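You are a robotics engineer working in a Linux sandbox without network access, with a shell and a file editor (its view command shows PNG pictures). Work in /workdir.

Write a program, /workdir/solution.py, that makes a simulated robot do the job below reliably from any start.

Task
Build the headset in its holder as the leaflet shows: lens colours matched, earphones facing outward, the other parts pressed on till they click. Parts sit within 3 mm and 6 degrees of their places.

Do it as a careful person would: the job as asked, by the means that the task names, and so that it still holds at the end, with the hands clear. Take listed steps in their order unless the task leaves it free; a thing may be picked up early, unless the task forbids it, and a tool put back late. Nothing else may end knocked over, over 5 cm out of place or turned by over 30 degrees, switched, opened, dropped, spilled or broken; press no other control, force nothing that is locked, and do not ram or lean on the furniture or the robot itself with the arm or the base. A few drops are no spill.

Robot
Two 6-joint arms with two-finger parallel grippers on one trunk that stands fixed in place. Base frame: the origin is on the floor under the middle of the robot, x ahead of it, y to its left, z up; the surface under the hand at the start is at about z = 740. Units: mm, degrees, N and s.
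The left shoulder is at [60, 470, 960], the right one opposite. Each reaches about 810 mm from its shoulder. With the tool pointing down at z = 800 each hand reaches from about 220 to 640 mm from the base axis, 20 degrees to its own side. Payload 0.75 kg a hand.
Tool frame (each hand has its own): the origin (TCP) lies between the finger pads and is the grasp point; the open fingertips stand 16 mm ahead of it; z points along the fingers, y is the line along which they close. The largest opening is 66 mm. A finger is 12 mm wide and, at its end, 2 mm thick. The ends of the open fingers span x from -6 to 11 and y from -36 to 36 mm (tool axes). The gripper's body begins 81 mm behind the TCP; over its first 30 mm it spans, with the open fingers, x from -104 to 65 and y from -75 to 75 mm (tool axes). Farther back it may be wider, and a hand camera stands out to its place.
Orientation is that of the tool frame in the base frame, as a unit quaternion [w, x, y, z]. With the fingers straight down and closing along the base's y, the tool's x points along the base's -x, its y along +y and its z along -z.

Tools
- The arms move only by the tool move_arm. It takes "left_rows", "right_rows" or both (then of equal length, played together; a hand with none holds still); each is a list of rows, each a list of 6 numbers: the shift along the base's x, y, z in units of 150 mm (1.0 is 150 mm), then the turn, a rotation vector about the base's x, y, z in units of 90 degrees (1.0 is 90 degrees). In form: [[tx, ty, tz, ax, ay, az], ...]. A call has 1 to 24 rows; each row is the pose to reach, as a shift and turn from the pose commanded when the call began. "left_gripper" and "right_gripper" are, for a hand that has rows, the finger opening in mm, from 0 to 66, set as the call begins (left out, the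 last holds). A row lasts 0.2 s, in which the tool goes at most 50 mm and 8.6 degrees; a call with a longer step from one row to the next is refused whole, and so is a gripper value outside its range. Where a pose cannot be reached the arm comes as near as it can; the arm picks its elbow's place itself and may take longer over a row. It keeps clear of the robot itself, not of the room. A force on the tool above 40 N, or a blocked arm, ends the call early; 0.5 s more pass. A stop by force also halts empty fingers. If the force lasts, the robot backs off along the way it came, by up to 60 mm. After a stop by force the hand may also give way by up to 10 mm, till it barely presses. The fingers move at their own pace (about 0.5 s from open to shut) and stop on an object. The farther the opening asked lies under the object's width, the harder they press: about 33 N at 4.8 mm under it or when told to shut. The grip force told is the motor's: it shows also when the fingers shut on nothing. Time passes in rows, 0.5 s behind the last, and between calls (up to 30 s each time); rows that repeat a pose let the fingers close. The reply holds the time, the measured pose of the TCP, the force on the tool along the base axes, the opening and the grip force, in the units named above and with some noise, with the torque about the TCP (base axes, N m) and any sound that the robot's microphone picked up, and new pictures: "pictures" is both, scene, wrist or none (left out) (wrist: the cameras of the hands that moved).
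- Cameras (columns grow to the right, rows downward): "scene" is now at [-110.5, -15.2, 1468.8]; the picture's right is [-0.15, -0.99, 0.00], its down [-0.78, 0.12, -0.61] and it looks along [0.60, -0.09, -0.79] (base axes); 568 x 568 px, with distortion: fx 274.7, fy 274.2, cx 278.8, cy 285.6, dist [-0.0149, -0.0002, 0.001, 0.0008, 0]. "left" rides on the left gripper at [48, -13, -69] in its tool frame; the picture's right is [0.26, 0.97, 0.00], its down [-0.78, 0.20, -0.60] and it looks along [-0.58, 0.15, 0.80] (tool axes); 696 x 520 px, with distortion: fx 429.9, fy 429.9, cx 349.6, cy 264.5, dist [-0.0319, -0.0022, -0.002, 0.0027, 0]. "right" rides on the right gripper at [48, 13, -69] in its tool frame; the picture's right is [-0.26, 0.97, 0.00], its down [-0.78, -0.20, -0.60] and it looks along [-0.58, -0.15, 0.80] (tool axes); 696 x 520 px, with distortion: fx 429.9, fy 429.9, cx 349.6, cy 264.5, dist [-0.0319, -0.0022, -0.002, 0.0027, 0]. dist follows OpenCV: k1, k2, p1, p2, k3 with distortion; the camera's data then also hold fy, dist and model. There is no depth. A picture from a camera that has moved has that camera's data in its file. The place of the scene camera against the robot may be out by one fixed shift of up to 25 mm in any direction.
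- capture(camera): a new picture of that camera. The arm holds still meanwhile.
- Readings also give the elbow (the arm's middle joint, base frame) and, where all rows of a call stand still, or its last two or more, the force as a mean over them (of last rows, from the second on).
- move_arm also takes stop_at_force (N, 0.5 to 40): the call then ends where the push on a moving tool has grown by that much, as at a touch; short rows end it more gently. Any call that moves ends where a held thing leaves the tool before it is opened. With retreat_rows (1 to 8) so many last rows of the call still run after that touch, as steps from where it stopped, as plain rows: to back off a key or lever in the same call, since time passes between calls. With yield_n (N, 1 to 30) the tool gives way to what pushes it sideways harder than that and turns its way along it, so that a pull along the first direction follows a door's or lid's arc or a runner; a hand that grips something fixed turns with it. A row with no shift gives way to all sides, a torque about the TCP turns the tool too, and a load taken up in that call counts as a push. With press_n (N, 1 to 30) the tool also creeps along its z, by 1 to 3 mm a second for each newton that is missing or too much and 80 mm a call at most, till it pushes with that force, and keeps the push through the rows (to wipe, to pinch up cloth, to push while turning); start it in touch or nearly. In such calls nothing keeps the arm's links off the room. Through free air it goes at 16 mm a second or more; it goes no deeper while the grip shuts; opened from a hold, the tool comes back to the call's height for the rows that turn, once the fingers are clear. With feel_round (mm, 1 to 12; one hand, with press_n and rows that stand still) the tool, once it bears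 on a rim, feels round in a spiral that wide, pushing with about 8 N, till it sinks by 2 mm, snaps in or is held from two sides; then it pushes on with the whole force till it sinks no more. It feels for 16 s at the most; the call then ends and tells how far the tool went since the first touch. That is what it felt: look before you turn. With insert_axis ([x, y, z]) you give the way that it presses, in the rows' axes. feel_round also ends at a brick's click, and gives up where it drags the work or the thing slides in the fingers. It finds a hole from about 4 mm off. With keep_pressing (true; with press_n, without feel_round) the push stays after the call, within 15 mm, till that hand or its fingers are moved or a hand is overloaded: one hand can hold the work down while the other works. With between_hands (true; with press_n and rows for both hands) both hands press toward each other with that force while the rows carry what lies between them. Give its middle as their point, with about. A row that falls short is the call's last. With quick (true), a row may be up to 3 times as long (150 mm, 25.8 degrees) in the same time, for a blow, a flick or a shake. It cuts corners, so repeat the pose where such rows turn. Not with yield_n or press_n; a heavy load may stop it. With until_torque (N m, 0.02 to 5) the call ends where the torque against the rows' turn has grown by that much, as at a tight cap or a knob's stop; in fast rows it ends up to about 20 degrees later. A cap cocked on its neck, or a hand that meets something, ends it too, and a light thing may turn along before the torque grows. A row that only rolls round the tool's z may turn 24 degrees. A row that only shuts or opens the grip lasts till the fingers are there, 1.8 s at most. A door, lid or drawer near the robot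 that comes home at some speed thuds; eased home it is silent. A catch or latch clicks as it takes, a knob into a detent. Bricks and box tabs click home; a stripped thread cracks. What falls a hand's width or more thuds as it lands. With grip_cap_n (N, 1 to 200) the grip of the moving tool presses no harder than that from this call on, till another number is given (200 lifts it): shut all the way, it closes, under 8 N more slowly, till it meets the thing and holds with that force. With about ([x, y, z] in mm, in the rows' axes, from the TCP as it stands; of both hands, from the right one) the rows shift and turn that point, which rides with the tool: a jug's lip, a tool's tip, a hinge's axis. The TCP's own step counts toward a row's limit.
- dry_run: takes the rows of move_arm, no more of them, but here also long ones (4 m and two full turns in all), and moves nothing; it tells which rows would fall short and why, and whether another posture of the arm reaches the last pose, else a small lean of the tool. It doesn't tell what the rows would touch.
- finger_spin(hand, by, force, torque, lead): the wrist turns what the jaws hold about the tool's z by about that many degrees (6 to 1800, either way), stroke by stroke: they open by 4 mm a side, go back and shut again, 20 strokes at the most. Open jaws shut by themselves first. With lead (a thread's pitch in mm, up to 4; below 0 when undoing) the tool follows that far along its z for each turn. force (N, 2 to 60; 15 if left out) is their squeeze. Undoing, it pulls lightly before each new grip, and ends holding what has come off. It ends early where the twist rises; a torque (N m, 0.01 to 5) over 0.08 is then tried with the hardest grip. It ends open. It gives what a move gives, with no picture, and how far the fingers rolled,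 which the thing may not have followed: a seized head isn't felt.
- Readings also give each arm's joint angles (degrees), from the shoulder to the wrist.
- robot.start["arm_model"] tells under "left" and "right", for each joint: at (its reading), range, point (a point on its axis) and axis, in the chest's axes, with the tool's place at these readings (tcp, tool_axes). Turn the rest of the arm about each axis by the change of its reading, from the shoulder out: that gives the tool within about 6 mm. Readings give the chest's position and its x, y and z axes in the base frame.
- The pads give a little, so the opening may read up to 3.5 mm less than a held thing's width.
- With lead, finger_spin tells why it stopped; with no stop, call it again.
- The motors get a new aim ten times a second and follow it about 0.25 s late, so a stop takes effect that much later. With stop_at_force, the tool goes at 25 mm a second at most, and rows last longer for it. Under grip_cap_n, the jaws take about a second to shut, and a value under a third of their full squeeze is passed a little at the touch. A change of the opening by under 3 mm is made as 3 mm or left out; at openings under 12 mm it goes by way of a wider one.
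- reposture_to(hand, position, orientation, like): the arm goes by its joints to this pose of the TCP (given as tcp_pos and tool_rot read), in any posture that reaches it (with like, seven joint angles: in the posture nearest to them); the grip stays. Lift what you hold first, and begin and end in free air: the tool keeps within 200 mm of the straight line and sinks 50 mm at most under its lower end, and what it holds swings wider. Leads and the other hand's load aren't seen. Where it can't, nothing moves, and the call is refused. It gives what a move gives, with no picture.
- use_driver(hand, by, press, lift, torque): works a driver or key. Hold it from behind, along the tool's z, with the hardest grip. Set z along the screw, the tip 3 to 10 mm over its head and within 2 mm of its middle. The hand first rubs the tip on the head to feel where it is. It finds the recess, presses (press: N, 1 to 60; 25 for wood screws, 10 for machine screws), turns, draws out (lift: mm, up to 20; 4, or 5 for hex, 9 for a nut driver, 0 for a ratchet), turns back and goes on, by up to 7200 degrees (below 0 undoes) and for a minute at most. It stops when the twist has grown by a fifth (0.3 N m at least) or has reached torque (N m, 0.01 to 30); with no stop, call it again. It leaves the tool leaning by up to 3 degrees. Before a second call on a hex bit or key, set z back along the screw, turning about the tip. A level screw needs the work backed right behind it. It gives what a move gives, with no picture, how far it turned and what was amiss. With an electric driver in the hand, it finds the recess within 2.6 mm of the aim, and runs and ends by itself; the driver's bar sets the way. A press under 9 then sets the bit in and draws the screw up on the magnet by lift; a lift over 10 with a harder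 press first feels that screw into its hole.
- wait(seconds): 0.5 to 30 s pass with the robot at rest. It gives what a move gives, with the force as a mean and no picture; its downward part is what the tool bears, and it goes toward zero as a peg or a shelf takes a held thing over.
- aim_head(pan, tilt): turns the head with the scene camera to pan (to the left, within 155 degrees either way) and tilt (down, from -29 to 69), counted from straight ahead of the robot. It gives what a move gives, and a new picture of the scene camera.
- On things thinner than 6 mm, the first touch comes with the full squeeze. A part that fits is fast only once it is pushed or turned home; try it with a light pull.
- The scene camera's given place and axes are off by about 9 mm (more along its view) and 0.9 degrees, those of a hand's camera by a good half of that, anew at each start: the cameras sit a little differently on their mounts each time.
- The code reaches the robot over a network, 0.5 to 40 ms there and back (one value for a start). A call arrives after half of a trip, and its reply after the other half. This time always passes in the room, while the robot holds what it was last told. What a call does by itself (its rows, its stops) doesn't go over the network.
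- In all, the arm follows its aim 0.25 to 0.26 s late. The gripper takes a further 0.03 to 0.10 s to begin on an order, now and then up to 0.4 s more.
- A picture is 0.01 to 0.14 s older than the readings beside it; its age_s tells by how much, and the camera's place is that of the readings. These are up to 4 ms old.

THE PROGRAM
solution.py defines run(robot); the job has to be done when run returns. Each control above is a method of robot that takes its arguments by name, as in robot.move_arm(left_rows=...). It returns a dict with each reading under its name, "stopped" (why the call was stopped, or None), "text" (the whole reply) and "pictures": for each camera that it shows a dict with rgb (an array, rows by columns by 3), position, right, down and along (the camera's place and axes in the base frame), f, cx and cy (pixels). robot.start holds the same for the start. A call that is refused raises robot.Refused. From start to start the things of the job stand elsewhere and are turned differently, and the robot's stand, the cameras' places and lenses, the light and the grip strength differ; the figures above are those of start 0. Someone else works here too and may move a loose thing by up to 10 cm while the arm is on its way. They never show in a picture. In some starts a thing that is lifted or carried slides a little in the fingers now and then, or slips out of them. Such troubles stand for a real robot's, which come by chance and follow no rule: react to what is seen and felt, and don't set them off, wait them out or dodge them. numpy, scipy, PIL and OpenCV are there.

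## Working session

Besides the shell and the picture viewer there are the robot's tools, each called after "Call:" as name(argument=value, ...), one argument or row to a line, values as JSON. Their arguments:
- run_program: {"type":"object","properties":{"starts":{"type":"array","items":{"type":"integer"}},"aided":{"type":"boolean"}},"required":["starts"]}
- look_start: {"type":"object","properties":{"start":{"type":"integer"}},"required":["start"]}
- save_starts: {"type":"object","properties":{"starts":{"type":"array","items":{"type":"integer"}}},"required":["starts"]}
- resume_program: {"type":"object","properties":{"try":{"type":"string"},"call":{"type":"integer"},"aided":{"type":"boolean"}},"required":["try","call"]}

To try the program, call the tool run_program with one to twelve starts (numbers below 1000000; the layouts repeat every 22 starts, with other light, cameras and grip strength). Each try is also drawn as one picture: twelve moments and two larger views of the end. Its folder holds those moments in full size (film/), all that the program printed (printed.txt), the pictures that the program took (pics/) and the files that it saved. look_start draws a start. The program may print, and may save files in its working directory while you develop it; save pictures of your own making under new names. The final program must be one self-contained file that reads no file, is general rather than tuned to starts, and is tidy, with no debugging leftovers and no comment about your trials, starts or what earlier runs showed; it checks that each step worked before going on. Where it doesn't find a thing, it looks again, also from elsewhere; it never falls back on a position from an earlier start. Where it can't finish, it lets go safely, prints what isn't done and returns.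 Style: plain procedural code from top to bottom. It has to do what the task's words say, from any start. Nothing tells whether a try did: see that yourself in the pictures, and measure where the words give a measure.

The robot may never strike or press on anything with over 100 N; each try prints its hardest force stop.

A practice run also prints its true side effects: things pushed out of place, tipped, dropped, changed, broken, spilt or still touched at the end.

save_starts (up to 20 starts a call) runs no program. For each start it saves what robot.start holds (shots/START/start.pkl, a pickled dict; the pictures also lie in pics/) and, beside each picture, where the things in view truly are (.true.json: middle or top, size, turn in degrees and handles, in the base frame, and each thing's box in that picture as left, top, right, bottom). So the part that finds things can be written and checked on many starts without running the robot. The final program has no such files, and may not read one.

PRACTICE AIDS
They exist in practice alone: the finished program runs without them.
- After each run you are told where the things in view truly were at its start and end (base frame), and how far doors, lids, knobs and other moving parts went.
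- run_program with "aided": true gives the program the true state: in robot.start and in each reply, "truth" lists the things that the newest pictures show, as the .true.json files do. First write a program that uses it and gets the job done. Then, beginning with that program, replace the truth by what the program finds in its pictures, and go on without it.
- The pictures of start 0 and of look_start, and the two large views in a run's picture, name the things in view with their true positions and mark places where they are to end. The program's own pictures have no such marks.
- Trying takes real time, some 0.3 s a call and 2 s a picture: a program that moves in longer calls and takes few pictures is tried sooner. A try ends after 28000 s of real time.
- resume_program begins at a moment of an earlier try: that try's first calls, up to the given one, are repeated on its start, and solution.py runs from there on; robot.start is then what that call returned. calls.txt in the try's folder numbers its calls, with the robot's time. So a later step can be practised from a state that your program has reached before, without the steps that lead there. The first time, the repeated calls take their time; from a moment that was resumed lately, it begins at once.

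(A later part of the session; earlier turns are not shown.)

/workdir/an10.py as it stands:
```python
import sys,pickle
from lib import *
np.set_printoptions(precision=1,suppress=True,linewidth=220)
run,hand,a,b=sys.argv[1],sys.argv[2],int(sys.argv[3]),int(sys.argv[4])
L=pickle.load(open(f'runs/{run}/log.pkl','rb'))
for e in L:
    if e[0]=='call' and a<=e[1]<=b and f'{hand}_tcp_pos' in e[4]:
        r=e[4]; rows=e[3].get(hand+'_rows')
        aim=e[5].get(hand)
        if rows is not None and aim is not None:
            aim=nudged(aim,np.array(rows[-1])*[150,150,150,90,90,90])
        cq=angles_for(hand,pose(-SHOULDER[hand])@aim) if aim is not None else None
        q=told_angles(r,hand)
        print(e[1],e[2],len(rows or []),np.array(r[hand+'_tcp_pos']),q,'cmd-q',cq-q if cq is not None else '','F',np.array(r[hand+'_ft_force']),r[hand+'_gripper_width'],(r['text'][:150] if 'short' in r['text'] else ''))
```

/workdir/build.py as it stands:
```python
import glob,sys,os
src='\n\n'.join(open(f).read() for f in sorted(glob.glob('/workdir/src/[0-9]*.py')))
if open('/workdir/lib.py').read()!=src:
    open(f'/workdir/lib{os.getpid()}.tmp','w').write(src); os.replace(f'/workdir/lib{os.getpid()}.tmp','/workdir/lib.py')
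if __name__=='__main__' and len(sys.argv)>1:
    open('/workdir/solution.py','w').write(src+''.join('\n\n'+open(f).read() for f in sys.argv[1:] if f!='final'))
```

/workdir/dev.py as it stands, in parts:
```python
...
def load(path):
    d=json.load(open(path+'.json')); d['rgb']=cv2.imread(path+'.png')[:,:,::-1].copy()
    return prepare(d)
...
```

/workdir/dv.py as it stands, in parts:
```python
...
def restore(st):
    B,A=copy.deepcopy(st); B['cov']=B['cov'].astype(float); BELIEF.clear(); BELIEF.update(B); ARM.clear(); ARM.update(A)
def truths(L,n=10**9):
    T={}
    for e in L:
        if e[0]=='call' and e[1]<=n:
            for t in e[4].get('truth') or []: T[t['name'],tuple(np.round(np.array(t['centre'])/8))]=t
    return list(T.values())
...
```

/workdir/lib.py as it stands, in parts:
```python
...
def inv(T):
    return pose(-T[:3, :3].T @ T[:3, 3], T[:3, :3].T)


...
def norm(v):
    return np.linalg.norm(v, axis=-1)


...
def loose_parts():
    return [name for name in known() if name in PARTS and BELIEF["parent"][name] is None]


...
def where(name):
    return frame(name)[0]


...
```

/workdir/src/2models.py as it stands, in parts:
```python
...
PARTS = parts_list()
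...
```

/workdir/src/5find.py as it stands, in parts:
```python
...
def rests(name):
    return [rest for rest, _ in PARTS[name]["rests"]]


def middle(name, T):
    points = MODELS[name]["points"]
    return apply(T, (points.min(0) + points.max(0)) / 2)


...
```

```bash
cd /workdir; show(){ awk -v a=$2 -v b=$3 '{n=substr($1,2)+0} n>=a && n<=b' runs/$1/notes.txt | cut -c1-${4:-210}; }; show 023_start101 92 104; OMP_NUM_THREADS=1 python3 an10.py 023_start101 right 96 103; echo; show 023_start101 150 180 | grep -v "] obs";  OMP_NUM_THREADS=1 python3 an10.py 023_start101 right 174 180; echo; show 023_start105 92 103;  OMP_NUM_THREADS=1 python3 an10.py 023_start105 left 98 103
```

```text
[94 147]  let go [ 321. -120.  747.] <323,-118,747 y0 t90 f740> <497,-65,777 y-90 t0 f748>
[95 147] obs right camera {'blue lens ring': 0.81, 'nose guard': 0.78, 'strap dial': 0.83, 'holder': 0.8}
[95 147] PLAN nose guard 6.39 right 390 None [ 350. -210.  740.] 
[95 147] TAKE nose guard right 390 lean 45
[97 152] obs right camera {'nose guard': 0.79, 'blue lens ring': 0.81, 'strap dial': 0.5}
[99 154] obs right camera {'nose guard': 0.69, 'blue lens ring': 0.73}
[101 156]   ! move_arm  stopped in row 2 (right hand): the force on the tool passed its limit at 41 N (the readings are from after the stop); the commanded pose is now the measured one
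[101 156] TROUBLE the right arm stopped: stopped in row 2 (right hand): the force on the tool passed its limit at 41 N (the readings are from after the stop); the commanded pose is now the measured one
96 move_arm 11 [ 327.7 -175.7  784. ] [ 30.3  26.7 131.5 100.8  37.5  31.8] cmd-q [-0.6 -1.3 -0.2  0.   0.1 -0.4] F [ 3.6  3.1 -4.1] 36.0 
98 move_arm 4 [ 331.  -148.   762.6] [ 34.3  32.2 127.1 106.7  36.3  29.4] cmd-q [ 0.3 -0.3 -0.6  0.6  0.1 -0.8] F [-2.  -2.7  2.8] 36.0 
100 move_arm 3 [ 333.2 -139.   755.1] [ 35.7  34.1 125.8 110.4  35.7  26.9] cmd-q [ 0.8  0.1 -0.9  0.3 -0.1 -0.2] F [-3.5 -9.8 10.9] 36.6 
101 move_arm 2 [ 335.2 -138.6  755.1] [ 35.4  34.4 125.6 111.1  36.3  26.1] cmd-q [ 1.9  1.2 -1.8  0.6 -0.8  0.2] F [ 1.7 -0.2  0.4] 36.0 
102 move_arm 0 [ 334.4 -139.   754.8] [ 35.4  34.4 125.7 110.6  36.3  26.8] cmd-q [ 0.  -0.8 -0.2  0.6  0.3 -0.7] F [0.3 0.7 0. ] 35.8 
103 move_arm 1 [ 334.3 -139.   754.8] [ 35.4  34.4 125.6 110.5  36.3  26.8] cmd-q [ 0.  -0.8 -0.2  0.7  0.2 -0.7] F [ 0.2  0.4 -0.7] 35.9 

[150 236]   bear r 8 [-0.  1.  4.] [-1.6 -1.4  3.9 -0.4 -0.5  0. ] <462,-66,801 y89 t1 f789> <496,-66,777 y-90 t0 f748>
[151 236]  grip 0.59 13.1 [ 0.1 -0.2  4.9 -1.9 -0.3  0.2] <462,-66,801 y89 t1 f789> <496,-66,777 y-90 t0 f748>
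[152 238]   bear r 7 [-3. -2.  8.] [ 0.3  0.   5.2  0.  -0.4  0. ] <462,-66,801 y89 t2 f789> <496,-66,777 y-90 t0 f748>
[153 240]   bear r 12 [ 1. -0. 10.] [ 0.8  0.2  5.2 -0.  -0.7  0.1] <462,-66,801 y89 t2 f789> <496,-66,777 y-90 t0 f748>
[154 242]   bear r 6 [-1.  1.  5.] [ 0.8  0.1  5.3 -0.  -1.   0. ] <462,-66,801 y89 t2 f789> <496,-66,777 y-90 t0 f748>
[155 242]  grip 0.59 13.1 [ 0.6 -0.2  5.4 -0.5 -1.1  0.2] <462,-66,801 y89 t2 f789> <496,-66,777 y-90 t0 f748>
[157 244]  grip 0.56 13.1 [-1.9 -0.8 15.7  0.9 -0.3 -0.1] <459,-67,811 y89 t2 f799> <496,-66,777 y-90 t0 f748>
[162 258]  BESIDE [-0.5 -0.5 15.5  9.5 -0.8  0.2] <461,-67,816 y89 t3 f803> <496,-66,777 y-90 t0 f748>
[162 258]  catch [1. 1.]
[167 264]   bear r 6 [2. 1. 5.] [-2.1 -3.2  5.3 -6.2  6.1 -0.1] <461,-67,806 y89 t10 f792> <496,-66,777 y-90 t0 f748>
[168 266]   bear r 6 [-10. -10.   1.] [ 1.3  0.8  2.  -6.5  6.6 -0.1] <465,-63,802 y89 t10 f788> <498,-64,777 y-90 t0 f748>
[169 268]   bear r 8 [6. 7. 1.] [ 2.2  1.8  0.9  0.2 -0.3  0.1] <464,-64,801 y88 t1 f789> <498,-64,777 y-90 t0 f748>
[170 268]  grip 0.53 13.1 [ 1.6  1.2  0.8 -1.6 -0.1 -0.5] <464,-64,801 y88 t1 f789> <498,-64,777 y-90 t0 f748>
[171 272]   bear r 7 [-4. -5.  8.] [ 0.8  0.7  0.5 -0.2 -0.1  0.3] <463,-65,801 y89 t1 f789> <497,-65,777 y-90 t0 f748>
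[172 274]   bear r 12 [-1. -1. 11.] [ 1.1  0.3  0.5 -0.3 -0.3  0.1] <464,-65,801 y89 t1 f789> <498,-65,777 y-90 t0 f748>
[173 276]   bear r 18 [ 1.  0. 16.] [ 1.4 -0.2  0.1 -0.4 -0.3  0.1] <464,-66,801 y89 t1 f789> <498,-65,777 y-90 t0 f748>
[174 278]   bear r 24 [-4. -3. 22.] [ 1.4 -0.6 -0.1 -0.6 -0.4  0.1] <464,-66,801 y89 t1 f789> <498,-66,777 y-90 t0 f748>
[175 280]   bear r 29 [-3. -3. 24.] [ 1.6 -0.6 -0.1 -0.3 -1.   0.4] <464,-66,801 y89 t1 f789> <498,-66,777 y-90 t0 f748>
[176 282]   bear r 34 [-3. -4. 27.] [ 1.7 -0.7 -0.2 -0.4 -1.1  0.4] <464,-66,801 y89 t1 f789> <498,-66,777 y-90 t0 f748>
[177 284]   bear r 38 [-3. -2. 31.] [ 1.9 -0.6 -0.4 -0.7 -0.9  0.6] <464,-66,801 y90 t1 f789> <498,-66,777 y-90 t0 f748>
[178 286]   bear r 42 [-3. -2. 32.] [ 1.7 -0.7 -0.4 -0.5 -1.3  0.3] <464,-66,801 y89 t1 f789> <498,-66,777 y-90 t0 f748>
[179 287]   ! move_arm  stopped in row 7 (right hand): the force on the tool passed its limit at 41 N (the readings are from after the stop); the commanded pose is now the measured one
[179 287] TROUBLE the right arm stopped: stopped in row 7 (right hand): the force on the tool passed its limit at 41 N (the readings are from after the stop); the commanded pose is now the measured one
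174 move_arm 7 [463.  -71.5 813. ] [ 41.6  47.   65.   10.2  60.3 131.9] cmd-q [ 0.   1.8  1.  -0.3 -0.  -0.1] F [-3.5 -2.8 21.5] 13.1 
175 move_arm 7 [463.  -71.7 813. ] [ 41.6  46.6  65.9  10.2  59.4 131.6] cmd-q [ 0.   2.8  0.5 -0.5  1.   0.2] F [-3.4 -3.4 23.5] 13.1 
176 move_arm 7 [463.  -71.7 812.9] [ 41.6  46.6  65.8  10.   59.4 131.7] cmd-q [ 0.   3.3  0.9 -0.6  1.   0.3] F [-3.3 -3.5 27.3] 13.1 
177 move_arm 7 [463.2 -71.5 812.7] [ 41.7  46.9  65.3   9.8  60.  131.7] cmd-q [ 0.   3.4  1.9 -0.6  0.5  0.2] F [-2.7 -2.3 30.9] 13.1 
178 move_arm 7 [462.9 -71.7 812.7] [ 41.8  46.5  66.1   9.7  59.1 132. ] cmd-q [ 0.   4.2  1.4 -0.7  1.4  0. ] F [-2.6 -2.3 32.3] 13.1 
179 move_arm 7 [463.1 -72.1 813.8] [ 41.7  46.5  65.8   9.8  59.6 131.9] cmd-q [ 0.2  4.6  2.1 -1.   0.9  0.1] F [-4.1 -3.3  0.5] 13.1 
180 move_arm 0 [463.3 -72.  813.9] [ 41.7  46.5  65.7   9.7  59.6 131.9] cmd-q [-0.  -1.2 -0.4  0.1 -0.  -0. ] F [0.2 0.4 1.4] 13.1 

[95 175] obs left camera {'blue lens barr': 0.64, 'orange lens ba': 0.62, 'left earphone': 0.84}
[95 175]  grip 0.64 40.3 [343. 197. 791.] <347,199,790 y7 t1 f777> <497,-66,777 y-89 t0 f748>
[95 175] INSERT blue lens barrel left lean 29 [51. 56. 52. -6. 41.  7.]
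[98 182] obs left camera {'body': 0.74, 'blue lens barr': 0.5, 'nose guard': 0.61, 'head band': 0.63, 'holder': 0.61, 'face cushion': 0.07}
[98 182] obs left camera {'body': 0.73, 'blue lens barr': 0.53, 'nose guard': 0.61, 'head band': 0.62, 'holder': 0.61, 'face cushion': 0.07}
[98 182]  grip 0.5 40.3 [ 0.1  3.2 35.9  0.2  0.4  0.1] <500,-30,837 y112 t0 f823> <497,-66,777 y-89 t0 f748>
[98 182]  catch [-0.7  0.8]
[100 187] obs left camera {'body': 0.62, 'blue lens barr': 0.45, 'nose guard': 0.5, 'head band': 0.55, 'face cushion': 0.08}
[102 191]   ! move_arm  stopped in row 10 (left hand): the force on the tool passed its limit at 40 N (the readings are from after the stop); the commanded pose is now the measured one
[102 191] TROUBLE the left arm stopped: stopped in row 10 (left hand): the force on the tool passed its limit at 40 N (the readings are from after the stop); the commanded pose is now the measured one
99 move_arm 3 [494.1 -36.3 827.8] [50.5 51.2 60.8 -6.7 32.1  8.5] cmd-q [ 0.6 -2.2 -0.2 -0.6 -0.9  0.8] F [ 8.5 -9.1 -3.1] 40.3 
101 move_arm 2 [492.9 -40.1 829.3] [50.8 51.2 61.  -7.3 31.1  9.2] cmd-q [ 0.4 -1.1 -0.4 -0.3 -0.4  0.3] F [0.4 0.1 0. ] 40.3 
102 move_arm 10 [493.4 -38.6 823.6] [50.7 51.7 60.9 -7.5 31.   9.3] cmd-q [ 0.2 -0.2 -0.1  0.2 -0.2 -0.1] F [ 1.9 -2.  -0.1] 40.6 
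103 move_arm 1 [493.4 -38.6 823.5] [50.7 51.7 61.  -7.7 31.   9.4] cmd-q [-0.  -1.3 -0.6  0.1 -0.2 -0.1] F [ 1.4 -2.2  0.6] 40.6 
```

```bash
cd /workdir; show(){ awk -v a=$2 -v b=$3 '{n=substr($1,2)+0} n>=a && n<=b' runs/$1/notes.txt | cut -c1-${4:-210}; }; show 023_start92 262 312 | grep -v "FIND\|found\|MARK" | head -24; grep -n "face cushion" runs/023_start105/notes.txt | awk -F"face cushion" '{print substr($1,1,28) substr($2,1,9)}' | head -30 | tr '\n' ';'; show 023_start101 488 499; cat ov.py
```

```text
[263 441] PLAN left strap arm 11.55 right 96 None [465. -92. 748.] 
[263 441] TAKE left strap arm right 96 lean 89
[267 455] obs right camera {'face cushion': 0.73, 'head band': 0.73, 'left strap arm': 0.23}
[267 455] TROUBLE the left strap arm isn't where it was
[273 463] obs right camera {'holder': 0.83, 'body': 0.52, 'left strap arm': 0.76, 'right strap ar': 0.81, 'left earphone': 0.74, 'head band': 0.83, 'strap dial': 0.81}
[275 467] obs right camera {'holder': 0.76, 'face cushion': 0.47, 'right strap ar': 0.64, 'left strap arm': 0.72, 'body': 0.68, 'left earphone': 0.83, 'right earphone': 0.84, 'blue lens ring': 0.77, 'orange len
[275 467] PLAN left strap arm 11.94 right 288 None [465. -92. 748.] 
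[275 467] TAKE left strap arm right 288 lean 89
[278 478] obs right camera {'left strap arm': 0.07}
[278 478] TROUBLE the left strap arm isn't where it was
[284 486] obs right camera {'holder': 0.81, 'body': 0.52, 'left strap arm': 0.77, 'right strap ar': 0.8, 'head band': 0.83, 'strap dial': 0.78, 'left earphone': 0.04}
[286 490] obs right camera {'holder': 0.77, 'face cushion': 0.47, 'right strap ar': 0.65, 'left strap arm': 0.71, 'body': 0.67, 'right earphone': 0.84, 'blue lens ring': 0.81, 'orange lens ri': 0.84, 'nose guar
[286 490] PLAN left strap arm 11.97 right 98 None [465. -92. 748.] 
[286 490] TAKE left strap arm right 98 lean 74
[289 500] obs right camera {'face cushion': 0.57, 'head band': 0.62, 'body': 0.45, 'left strap arm': 0.25}
[289 500] TROUBLE the left strap arm isn't where it was
[295 508] obs right camera {'holder': 0.82, 'body': 0.54, 'left strap arm': 0.79, 'head band': 0.82, 'right strap ar': 0.8, 'strap dial': 0.8, 'left earphone': 0.02}
[297 511] obs right camera {'holder': 0.77, 'face cushion': 0.49, 'right strap ar': 0.65, 'left strap arm': 0.73, 'body': 0.68, 'right earphone': 0.84, 'blue lens ring': 0.77, 'orange lens ri': 0.84, 'nose guar
[297 511] PLAN left strap arm 12.16 right 189 None [472. -47. 748.] 
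[297 511] TAKE left strap arm right 189 lean 67
[300 526] obs right camera {'holder': 0.8, 'body': 0.65, 'left strap arm': 0.8, 'orange lens ri': 0.85, 'strap dial': 0.78, 'face cushion': 0.3}
[302 528] obs right camera {'holder': 0.8, 'body': 0.61, 'left strap arm': 0.8, 'strap dial': 0.75, 'face cushion': 0.28}
[309 535] obs right camera {'left strap arm': 0.8, 'body': 0.66, 'face cushion': 0.43, 'holder': 0.73, 'orange lens ri': 0.84, 'head band': 0.43}
[309 535]  grip 0.8 22.7 [ 515. -142.  846.] <517,-144,845 y0 t0 f781> <597,36,777 y-90 t0 f748>
6:[14 32] obs left camera {'': 0.08};7:[16 41] obs left camera {'': 0.02};8:[18 48] obs left camera {'': 0.65, ;9:[20 52] obs left camera {'': 0.65, ;10:[22 55] obs left camera {': 0.3};11:[24 58] obs left camera {': 0.1};15:[34 71] obs right camera ': 0.28};25:[49 105] obs left camera ': 0.85};27:[52 112] obs left camera ': 0.56, ;28:[52 112] obs left camera ': 0.57, ;31:[57 118] obs left camera ': 0.35, ;68:[98 182] obs left camera ': 0.07};69:[98 182] obs left camera ': 0.07};72:[100 187] obs left camera': 0.08};82:[117 213] obs right camer': 0.37};87:[119 217] obs right camer': 0.41};88:[121 219] obs right camer': 0.43};89:[129 227] obs right camer': 0.37};90:[129 227] obs right camer': 0.37};93:[131 232] obs right camer': 0.48};94:[131 232] obs right camer': 0.48};97:[133 234] obs right camer': 0.05};101:[139 244] obs right came': 0.1, ';102:[139 244] obs right came': 0.1, ';110:[145 258] obs right came': 0.09};111:[145 258] obs right came': 0.08};114:[148 263] obs right came': 0.09, ;123:[164 290] obs right came': 0.01};130:[172 300] obs right came': 0.0};141:[181 314] obs right came': 0.04};[488 790]   bear r 6 [-6. -4.  6.] [ 0.7 -0.6  1.1 -0.1 -0.2 -0.1] <498,-158,856 y-90 t0 f838> <497,-66,777 y-90 t0 f748>
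[489 790] obs right camera {'right strap ar': 0.76, 'face cushion': 0.64, 'body': 0.73, 'right earphone': 0.67, 'holder': 0.8, 'head band': 0.63, 'strap dial': 0.76}
[489 790]  grip 0.67 32.8 [ 0.5 -0.   0.8  0.1 -0.2 -0.1] <498,-158,856 y-90 t0 f838> <497,-66,777 y-90 t0 f748>
[491 793]  let go [-0.  -1.6 -5.3 -0.4  0.2 -0.1] <498,-158,856 y-90 t1 f838> <497,-66,777 y-90 t0 f748>
[492 793] obs right camera {'holder': 0.76, 'body': 0.82, 'face cushion': 0.64, 'head band': 0.68, 'right earphone': 0.78, 'right strap ar': 0.8, 'strap dial': 0.81}
[492 793] MARK build head band
[492 793] PLAN head band 3.05 right 169 body [  0.   0. 160.] 
[492 793] TAKE head band right 169 lean 10
[494 795] obs right camera {'head band': 0.5, 'holder': 0.82}
[496 797] obs right camera {'head band': 0.51, 'holder': 0.84}
[499 800] TROUBLE the fingers missed the head band
# ov.py out run:call[:refit] ... -> overlays of the belief before (or after refit) at observe calls
from dv import *
import sys
ims=[]; cache={}
for a in sys.argv[2:]:
    run,n,*opt=a.split(':'); n=int(n)
    if run not in cache: cache[run]=load_run(run)
    L,view=cache[run]
    e=[e for e in L if e[0]=='observe' and e[1]==n][0]; restore(e[4]); v=view(n,e[2])
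    f=e[5]
    if BELIEF["parent"].get("face cushion") in HANDS: G=BELIEF["pose"]["face cushion"]; MODELS["face cushion"]=cushion_model(inv(G)@np.diag([1,.76,1,1])@G)
    else: MODELS["face cushion"]=PARTS["face cushion"]["model"]
    if "d" in opt: [doubt(held_by(h),SLIP*2,PAD) for h in HANDS if held_by(h)]
    if 'f' in opt: f=fit_picture(v,e[2],e[3])
    if 'o' in opt: f=observe(v,e[2],e[3])
    im=overlay(v,e[2]) if 'raw' not in opt else np.clip(v['rgb'][...,::-1],0,255).astype(np.uint8)
    if 'g' in opt: im=(255*(im/255.)**.5).astype(np.uint8)
    cv2.putText(im,a,(5,15),0,.5,(0,255,255)); ims.append(im); print(a,{k:round(x,2) for k,x in f.items()})
while len(ims)%2 and len(ims)>1: ims.append(0*ims[0])
cv2.imwrite(sys.argv[1],np.vstack([np.hstack(ims[i:i+2]) for i in range(0,len(ims),2)]))
```

```bash
cd /workdir; OMP_NUM_THREADS=1 python3 ov.py v/a.png 023_start101:99:o:g 023_start101:496:o:g 023_start92:267:g 023_start92:278:g 023_start92:289:g 023_start105:49:g; OMP_NUM_THREADS=1 python3 an10.py 023_start101 right 495 500
```

```text
023_start101:99:o:g {'nose guard': 0.69, 'blue lens ring': 0.73}
023_start101:496:o:g {'head band': 0.51, 'holder': 0.84}
023_start92:267:g {'face cushion': 0.73, 'head band': 0.73, 'left strap arm': 0.23}
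023_start92:278:g {'left strap arm': 0.07}
023_start92:289:g {'face cushion': 0.57, 'head band': 0.62, 'body': 0.45, 'left strap arm': 0.25}
023_start105:49:g {'orange lens barrel': 0.72, 'nose guard': 0.75, 'face cushion': 0.85}
495 move_arm 4 [ 581.1 -348.3  805.8] [  8.1  45.6  69.5  15.3  64.3 129.4] cmd-q [ 0.2 -0.6 -0.6  0.3  0.8 -0.5] F [1.6 0.2 2.4] 42.8 
497 move_arm 3 [ 580.5 -344.9  792.9] [  8.4  46.8  69.9  15.5  62.6 129.3] cmd-q [ 0.2 -0.3 -0.7  0.3  0.8 -0.5] F [ 1.2 -0.5  2.3] 42.8 
498 move_arm 2 [ 579.8 -343.4  784.1] [  8.6  48.1  69.2  15.5  62.6 129.3] cmd-q [ 0.1 -0.7 -0.8  0.3  0.1 -0.4] F [-7.9 -1.6  2.4] 42.8 
499 move_arm 1 [ 580.3 -343.1  784.2] [  8.7  48.2  69.   15.4  62.7 129.3] cmd-q [ 0.1 -0.8 -0.6  0.4 -0.  -0.3] F [-8.7 -1.9  1. ] 37.0 
500 move_arm 0 [ 580.3 -343.1  784.2] [  8.7  48.2  69.   15.3  62.7 129.3] cmd-q [ 0.1 -0.8 -0.5  0.5 -0.  -0.3] F [-8.7 -2.1  1. ] 37.0 
```

View /workdir/v/a.png

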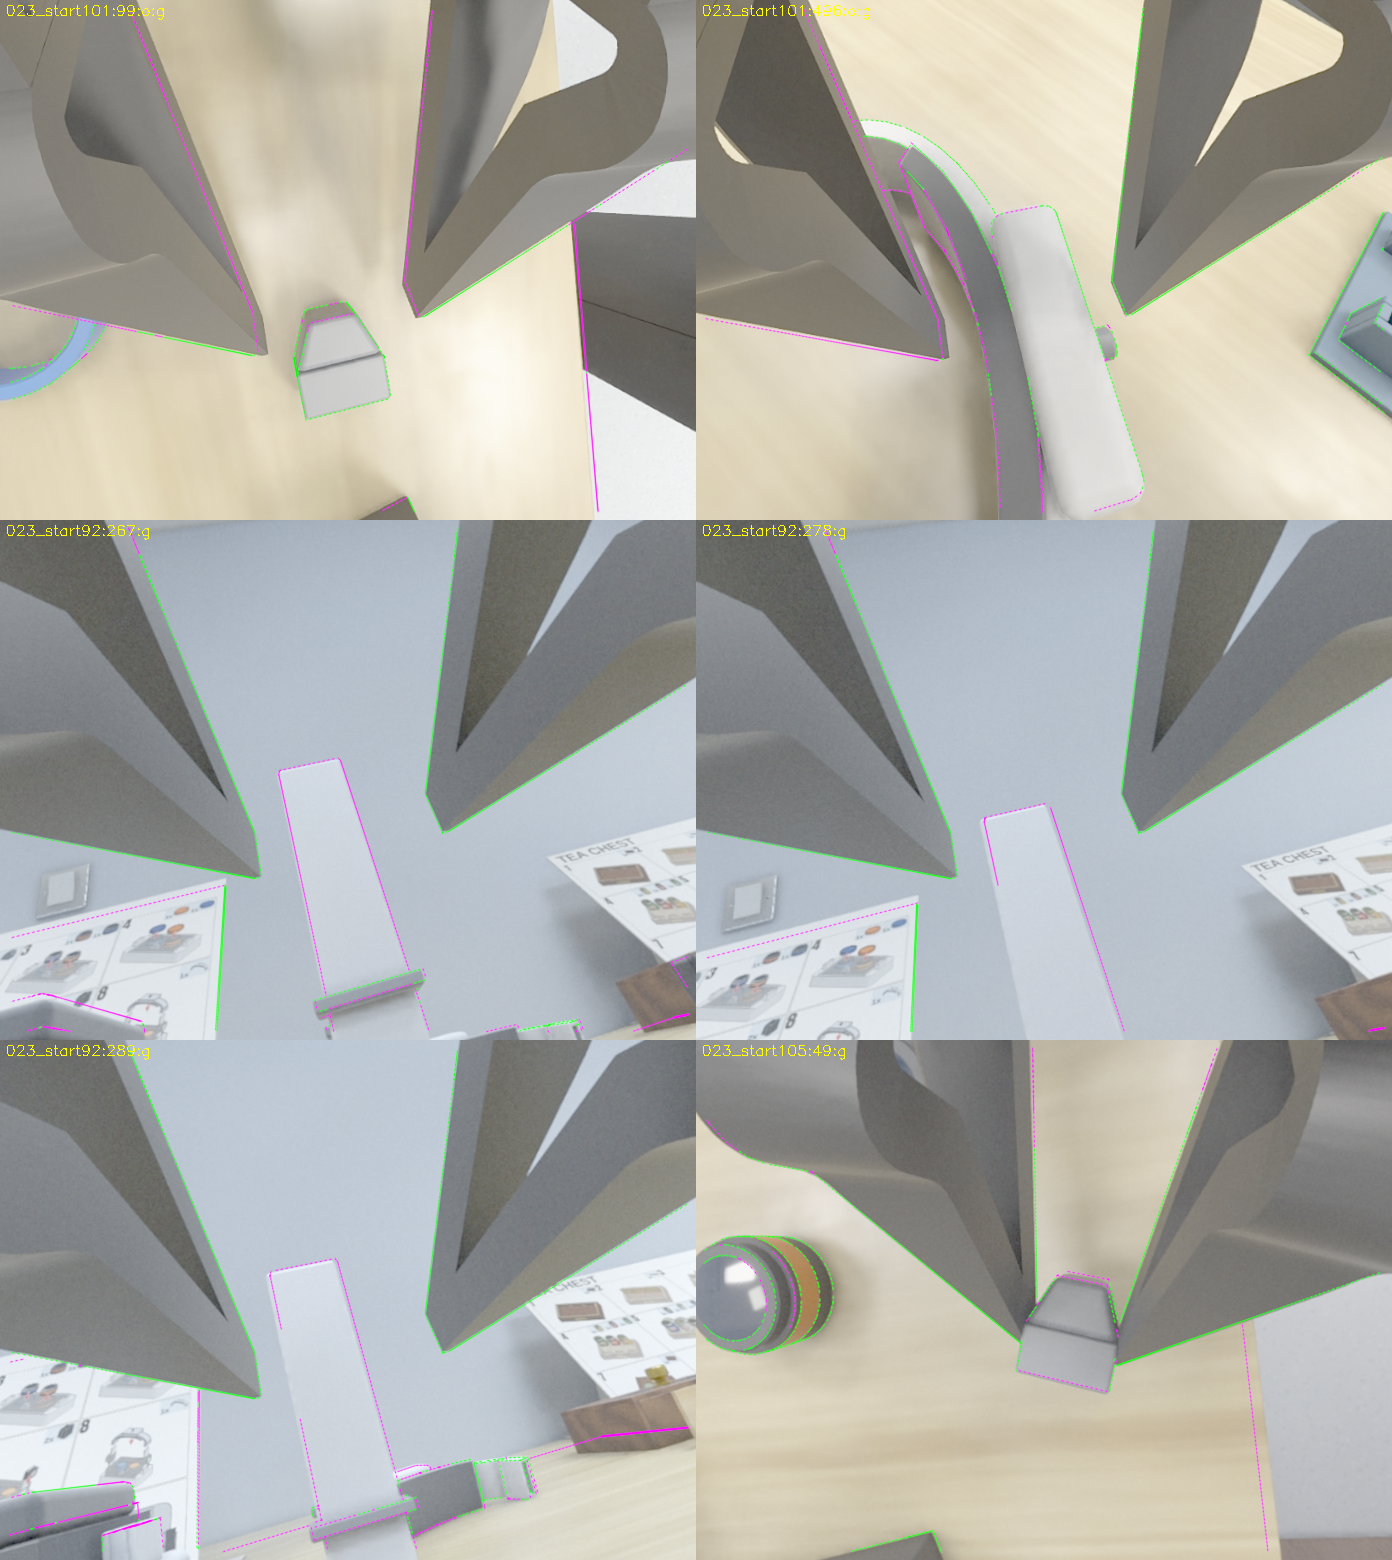

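```bash
cd /workdir; for f in runs/02[023]_*/notes.txt; do echo -n "$(echo $f | cut -d/ -f2 | cut -d_ -f2) "; grep -oP "camera \{'(left|right)': [0-9.]+" $f | awk '{printf "%s%s ", substr($2,3,1), $3}'; echo; done | column -c 200; cat > t_surv.py <<'E'
from dv import *
import sys
for run in sorted(glob.glob('runs/02[023]_*')):
    L=pickle.load(open(run+'/log.pkl','rb')); mk=[e for e in L if e[0]=='mark']
    if not mk: continue
    restore(mk[0][3]); TR=truths(L,mk[0][1]); b=[t for t in TR if t['name']=='headset body'][0]; off=where('body')[:3,3]-[*b['centre'][:2],740]; o=''
    for n in loose_parts():
        ts=[t for t in TR if t['name'] in n]; t=min(ts,key=lambda t:norm(np.array(t['centre'])+off-middle(n,where(n)))); d=norm((np.array(t['centre'])+off-middle(n,where(n)))[:2])
        T=where(n)@inv(rests(n)[0]); dy=(np.degrees(np.arctan2(T[1,0],T[0,0]))-t['yaw']+180)%360-180
        if d>8 or not PARTS[n]['round'] and abs(dy)>10: o+=f' {n} {d:.0f}mm {dy:.0f}deg;'
    if o: print(run[9:],o)
E
OMP_NUM_THREADS=1 python3 t_surv.py
```

```text
start52  nose guard 2mm 98deg;
start61  left earphone 3mm -179deg;
start105  face cushion 39mm 90deg;bash: column: command not found
```

```bash
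cd /workdir; for f in runs/02[023]_*/notes.txt; do echo -n "$(echo $f | cut -d/ -f2 | cut -d_ -f2 | sed s/start//): "; grep -oP "camera \{'(left|right)': [0-9.]+" $f | awk '{printf "%s%s ", substr($2,3,1), substr($3,2)}'; echo -n "| "; done; echo; head -16 runs/023_start101/notes.txt | cut -c1-200;  head -20 runs/023_start105/notes.txt | cut -c1-260; grep -oP "^\[\d+(?= .*right camera \{'right')" runs/023_start101/notes.txt | tr -d '[' | tr '\n' ' '
```

```text
44: l.66 l.75 l.7 r.79 r.73 r.73 | 51: l.72 l.79 l.79 r.75 r.76 r.81 | 52: l.74 l.72 l.79 r.76 r.72 r.8 | 54: l.71 l.67 l.68 r.73 r.74 r.79 | 55: l.67 l.79 l.77 r.79 r.71 r.73 | 56: l.69 l.77 l.78 r.76 r.74 r.78 | 57: l.76 l.8 l.72 r.72 r.72 r.79 | 60: l.7 l.74 l.81 r.73 r.76 r.78 | 61: l.67 l.68 l.77 r.72 r.73 r.79 | 63: l.7 l.74 l.81 r.75 r.76 r.82 | 64: l.74 l.75 l.76 r.75 r.77 r.83 | 65: l.73 l.73 l.73 r.78 r.7 r.75 | 66: l.63 l.71 l.7 r.73 r.76 r.76 | 67: l.68 l.73 l.77 r.77 r.79 r.8 | 69: l.81 l.75 l.69 r.74 r.78 r.77 | 72: l.71 l.74 l.82 r.75 r.78 r.79 | 73: l.79 l.75 l.7 r.74 r.75 r.73 | 75: l.74 l.74 l.71 r.79 r.78 r.75 | 78: l.72 l.83 l.77 r.77 r.72 r.74 | 80: l.77 l.69 l.66 r.79 r.78 r.84 | 81: l.8 l.72 l.8 r.73 r.78 r.78 | 84: l.68 l.71 l.78 r.73 r.67 r.69 | 85: l.68 l.74 l.8 r.78 r.76 r.81 | 86: l.77 l.77 l.8 r.79 r.79 r.82 | 101: l.78 l.76 l.68 r.69 r.34 r.22 r.7 r.3 r.18 r.66 r.3 r.16 | 104: l.72 l.74 l.75 r.78 r.66 r.78 | 105: l.71 l.75 l.75 r.72 r.73 r.74 | 108: l.74 l.71 l.74 r.8 r.78 r.78 | 109: l.7 l.66 l.75 r.72 r.71 r.75 | 90: l.75 l.77 l.77 r.72 r.75 r.66 | 92: l.79 l.83 l.85 r.82 r.79 r.79 | 93: l.68 l.71 l.68 r.79 r.76 r.71 | 95: l.74 l.79 l.75 r.72 r.74 r.78 | 96: l.73 l.79 l.82 r.76 r.72 r.74 | 98: l.79 l.77 l.67 r.75 r.77 r.79 | 99: l.71 l.72 l.74 r.81 r.73 r.76 | 
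[3 6] obs scene camera {'body': 0.8, 'holder': 0.85}
[6 13] obs left camera {'left': 0.78}
[8 15] obs left camera {'left': 0.76}
[10 16] obs left camera {'left': 0.68}
[12 18] obs left camera {'body': 0.82, 'holder': 0.85, 'left strap arm': 0.82, 'right strap ar': 0.82}
[14 28] obs left camera {'body': 0.8, 'holder': 0.84, 'blue lens ring': 0.83}
[16 35] obs left camera {'body': 0.79, 'holder': 0.8, 'left strap arm': 0.71, 'right strap ar': 0.78, 'blue lens ring': 0.85, 'left earphone': 0.86, 'nose guard': 0.85}
[18 38] obs left camera {'body': 0.8, 'blue lens ring': 0.78, 'holder': 0.83, 'right earphone': 0.79, 'nose guard': 0.82}
[20 41] obs left camera {}
[22 43] obs left camera {'body': 0.74, 'holder': 0.81, 'orange lens ri': 0.77, 'blue lens ring': 0.84}
[24 48] obs left camera {'body': 0.8, 'face cushion': 0.64, 'holder': 0.83, 'blue lens ring': 0.83, 'left earphone': 0.86, 'blue lens barr': 0.8}
[28 55] obs right camera {'right': 0.69}
[30 56] obs right camera {'right': 0.34}
[32 58] obs right camera {'right': 0.22}
[35 60] obs right camera {'right': 0.7}
[37 61] obs right camera {'right': 0.3}
[3 6] obs scene camera {'body': 0.81, 'holder': 0.77}
[6 14] obs left camera {'left': 0.71}
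[8 15] obs left camera {'left': 0.75}
[10 16] obs left camera {'left': 0.75}
[12 17] obs left camera {'body': 0.82, 'holder': 0.84, 'left strap arm': 0.84, 'right strap ar': 0.81}
[14 32] obs left camera {'body': 0.79, 'holder': 0.83, 'orange lens ri': 0.82, 'face cushion': 0.08}
[16 41] obs left camera {'body': 0.78, 'holder': 0.79, 'left strap arm': 0.75, 'right strap ar': 0.8, 'orange lens ri': 0.83, 'left earphone': 0.84, 'blue lens ring': 0.82, 'face cushion': 0.02}
[18 48] obs left camera {'body': 0.77, 'holder': 0.84, 'face cushion': 0.65, 'orange lens ri': 0.77, 'left earphone': 0.85}
[20 52] obs left camera {'face cushion': 0.65, 'strap dial': 0.83}
[22 55] obs left camera {'body': 0.75, 'holder': 0.81, 'orange lens ba': 0.79, 'orange lens ri': 0.82, 'strap dial': 0.68, 'face cushion': 0.3}
[24 58] obs left camera {'body': 0.78, 'holder': 0.82, 'orange lens ri': 0.82, 'face cushion': 0.1}
[28 67] obs right camera {'right': 0.72}
[30 68] obs right camera {'right': 0.73}
[32 69] obs right camera {'right': 0.74}
[34 71] obs right camera {'body': 0.82, 'holder': 0.83, 'right strap ar': 0.84, 'orange lens ba': 0.81, 'left strap arm': 0.83, 'orange lens ri': 0.81, 'face cushion': 0.28}
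[36 78] obs right camera {'body': 0.72, 'holder': 0.79, 'orange lens ri': 0.82, 'orange lens ba': 0.7, 'blue lens barr': 0.86, 'strap dial': 0.84}
[38 81] obs right camera {'body': 0.8, 'holder': 0.83, 'right strap ar': 0.84, 'left strap arm': 0.81, 'left earphone': 0.84}
[39 87] missing []
[39 87] MARK surveyed
[39 87] MARK build nose guard
28 30 32 35 37 39 42 44 46 
```

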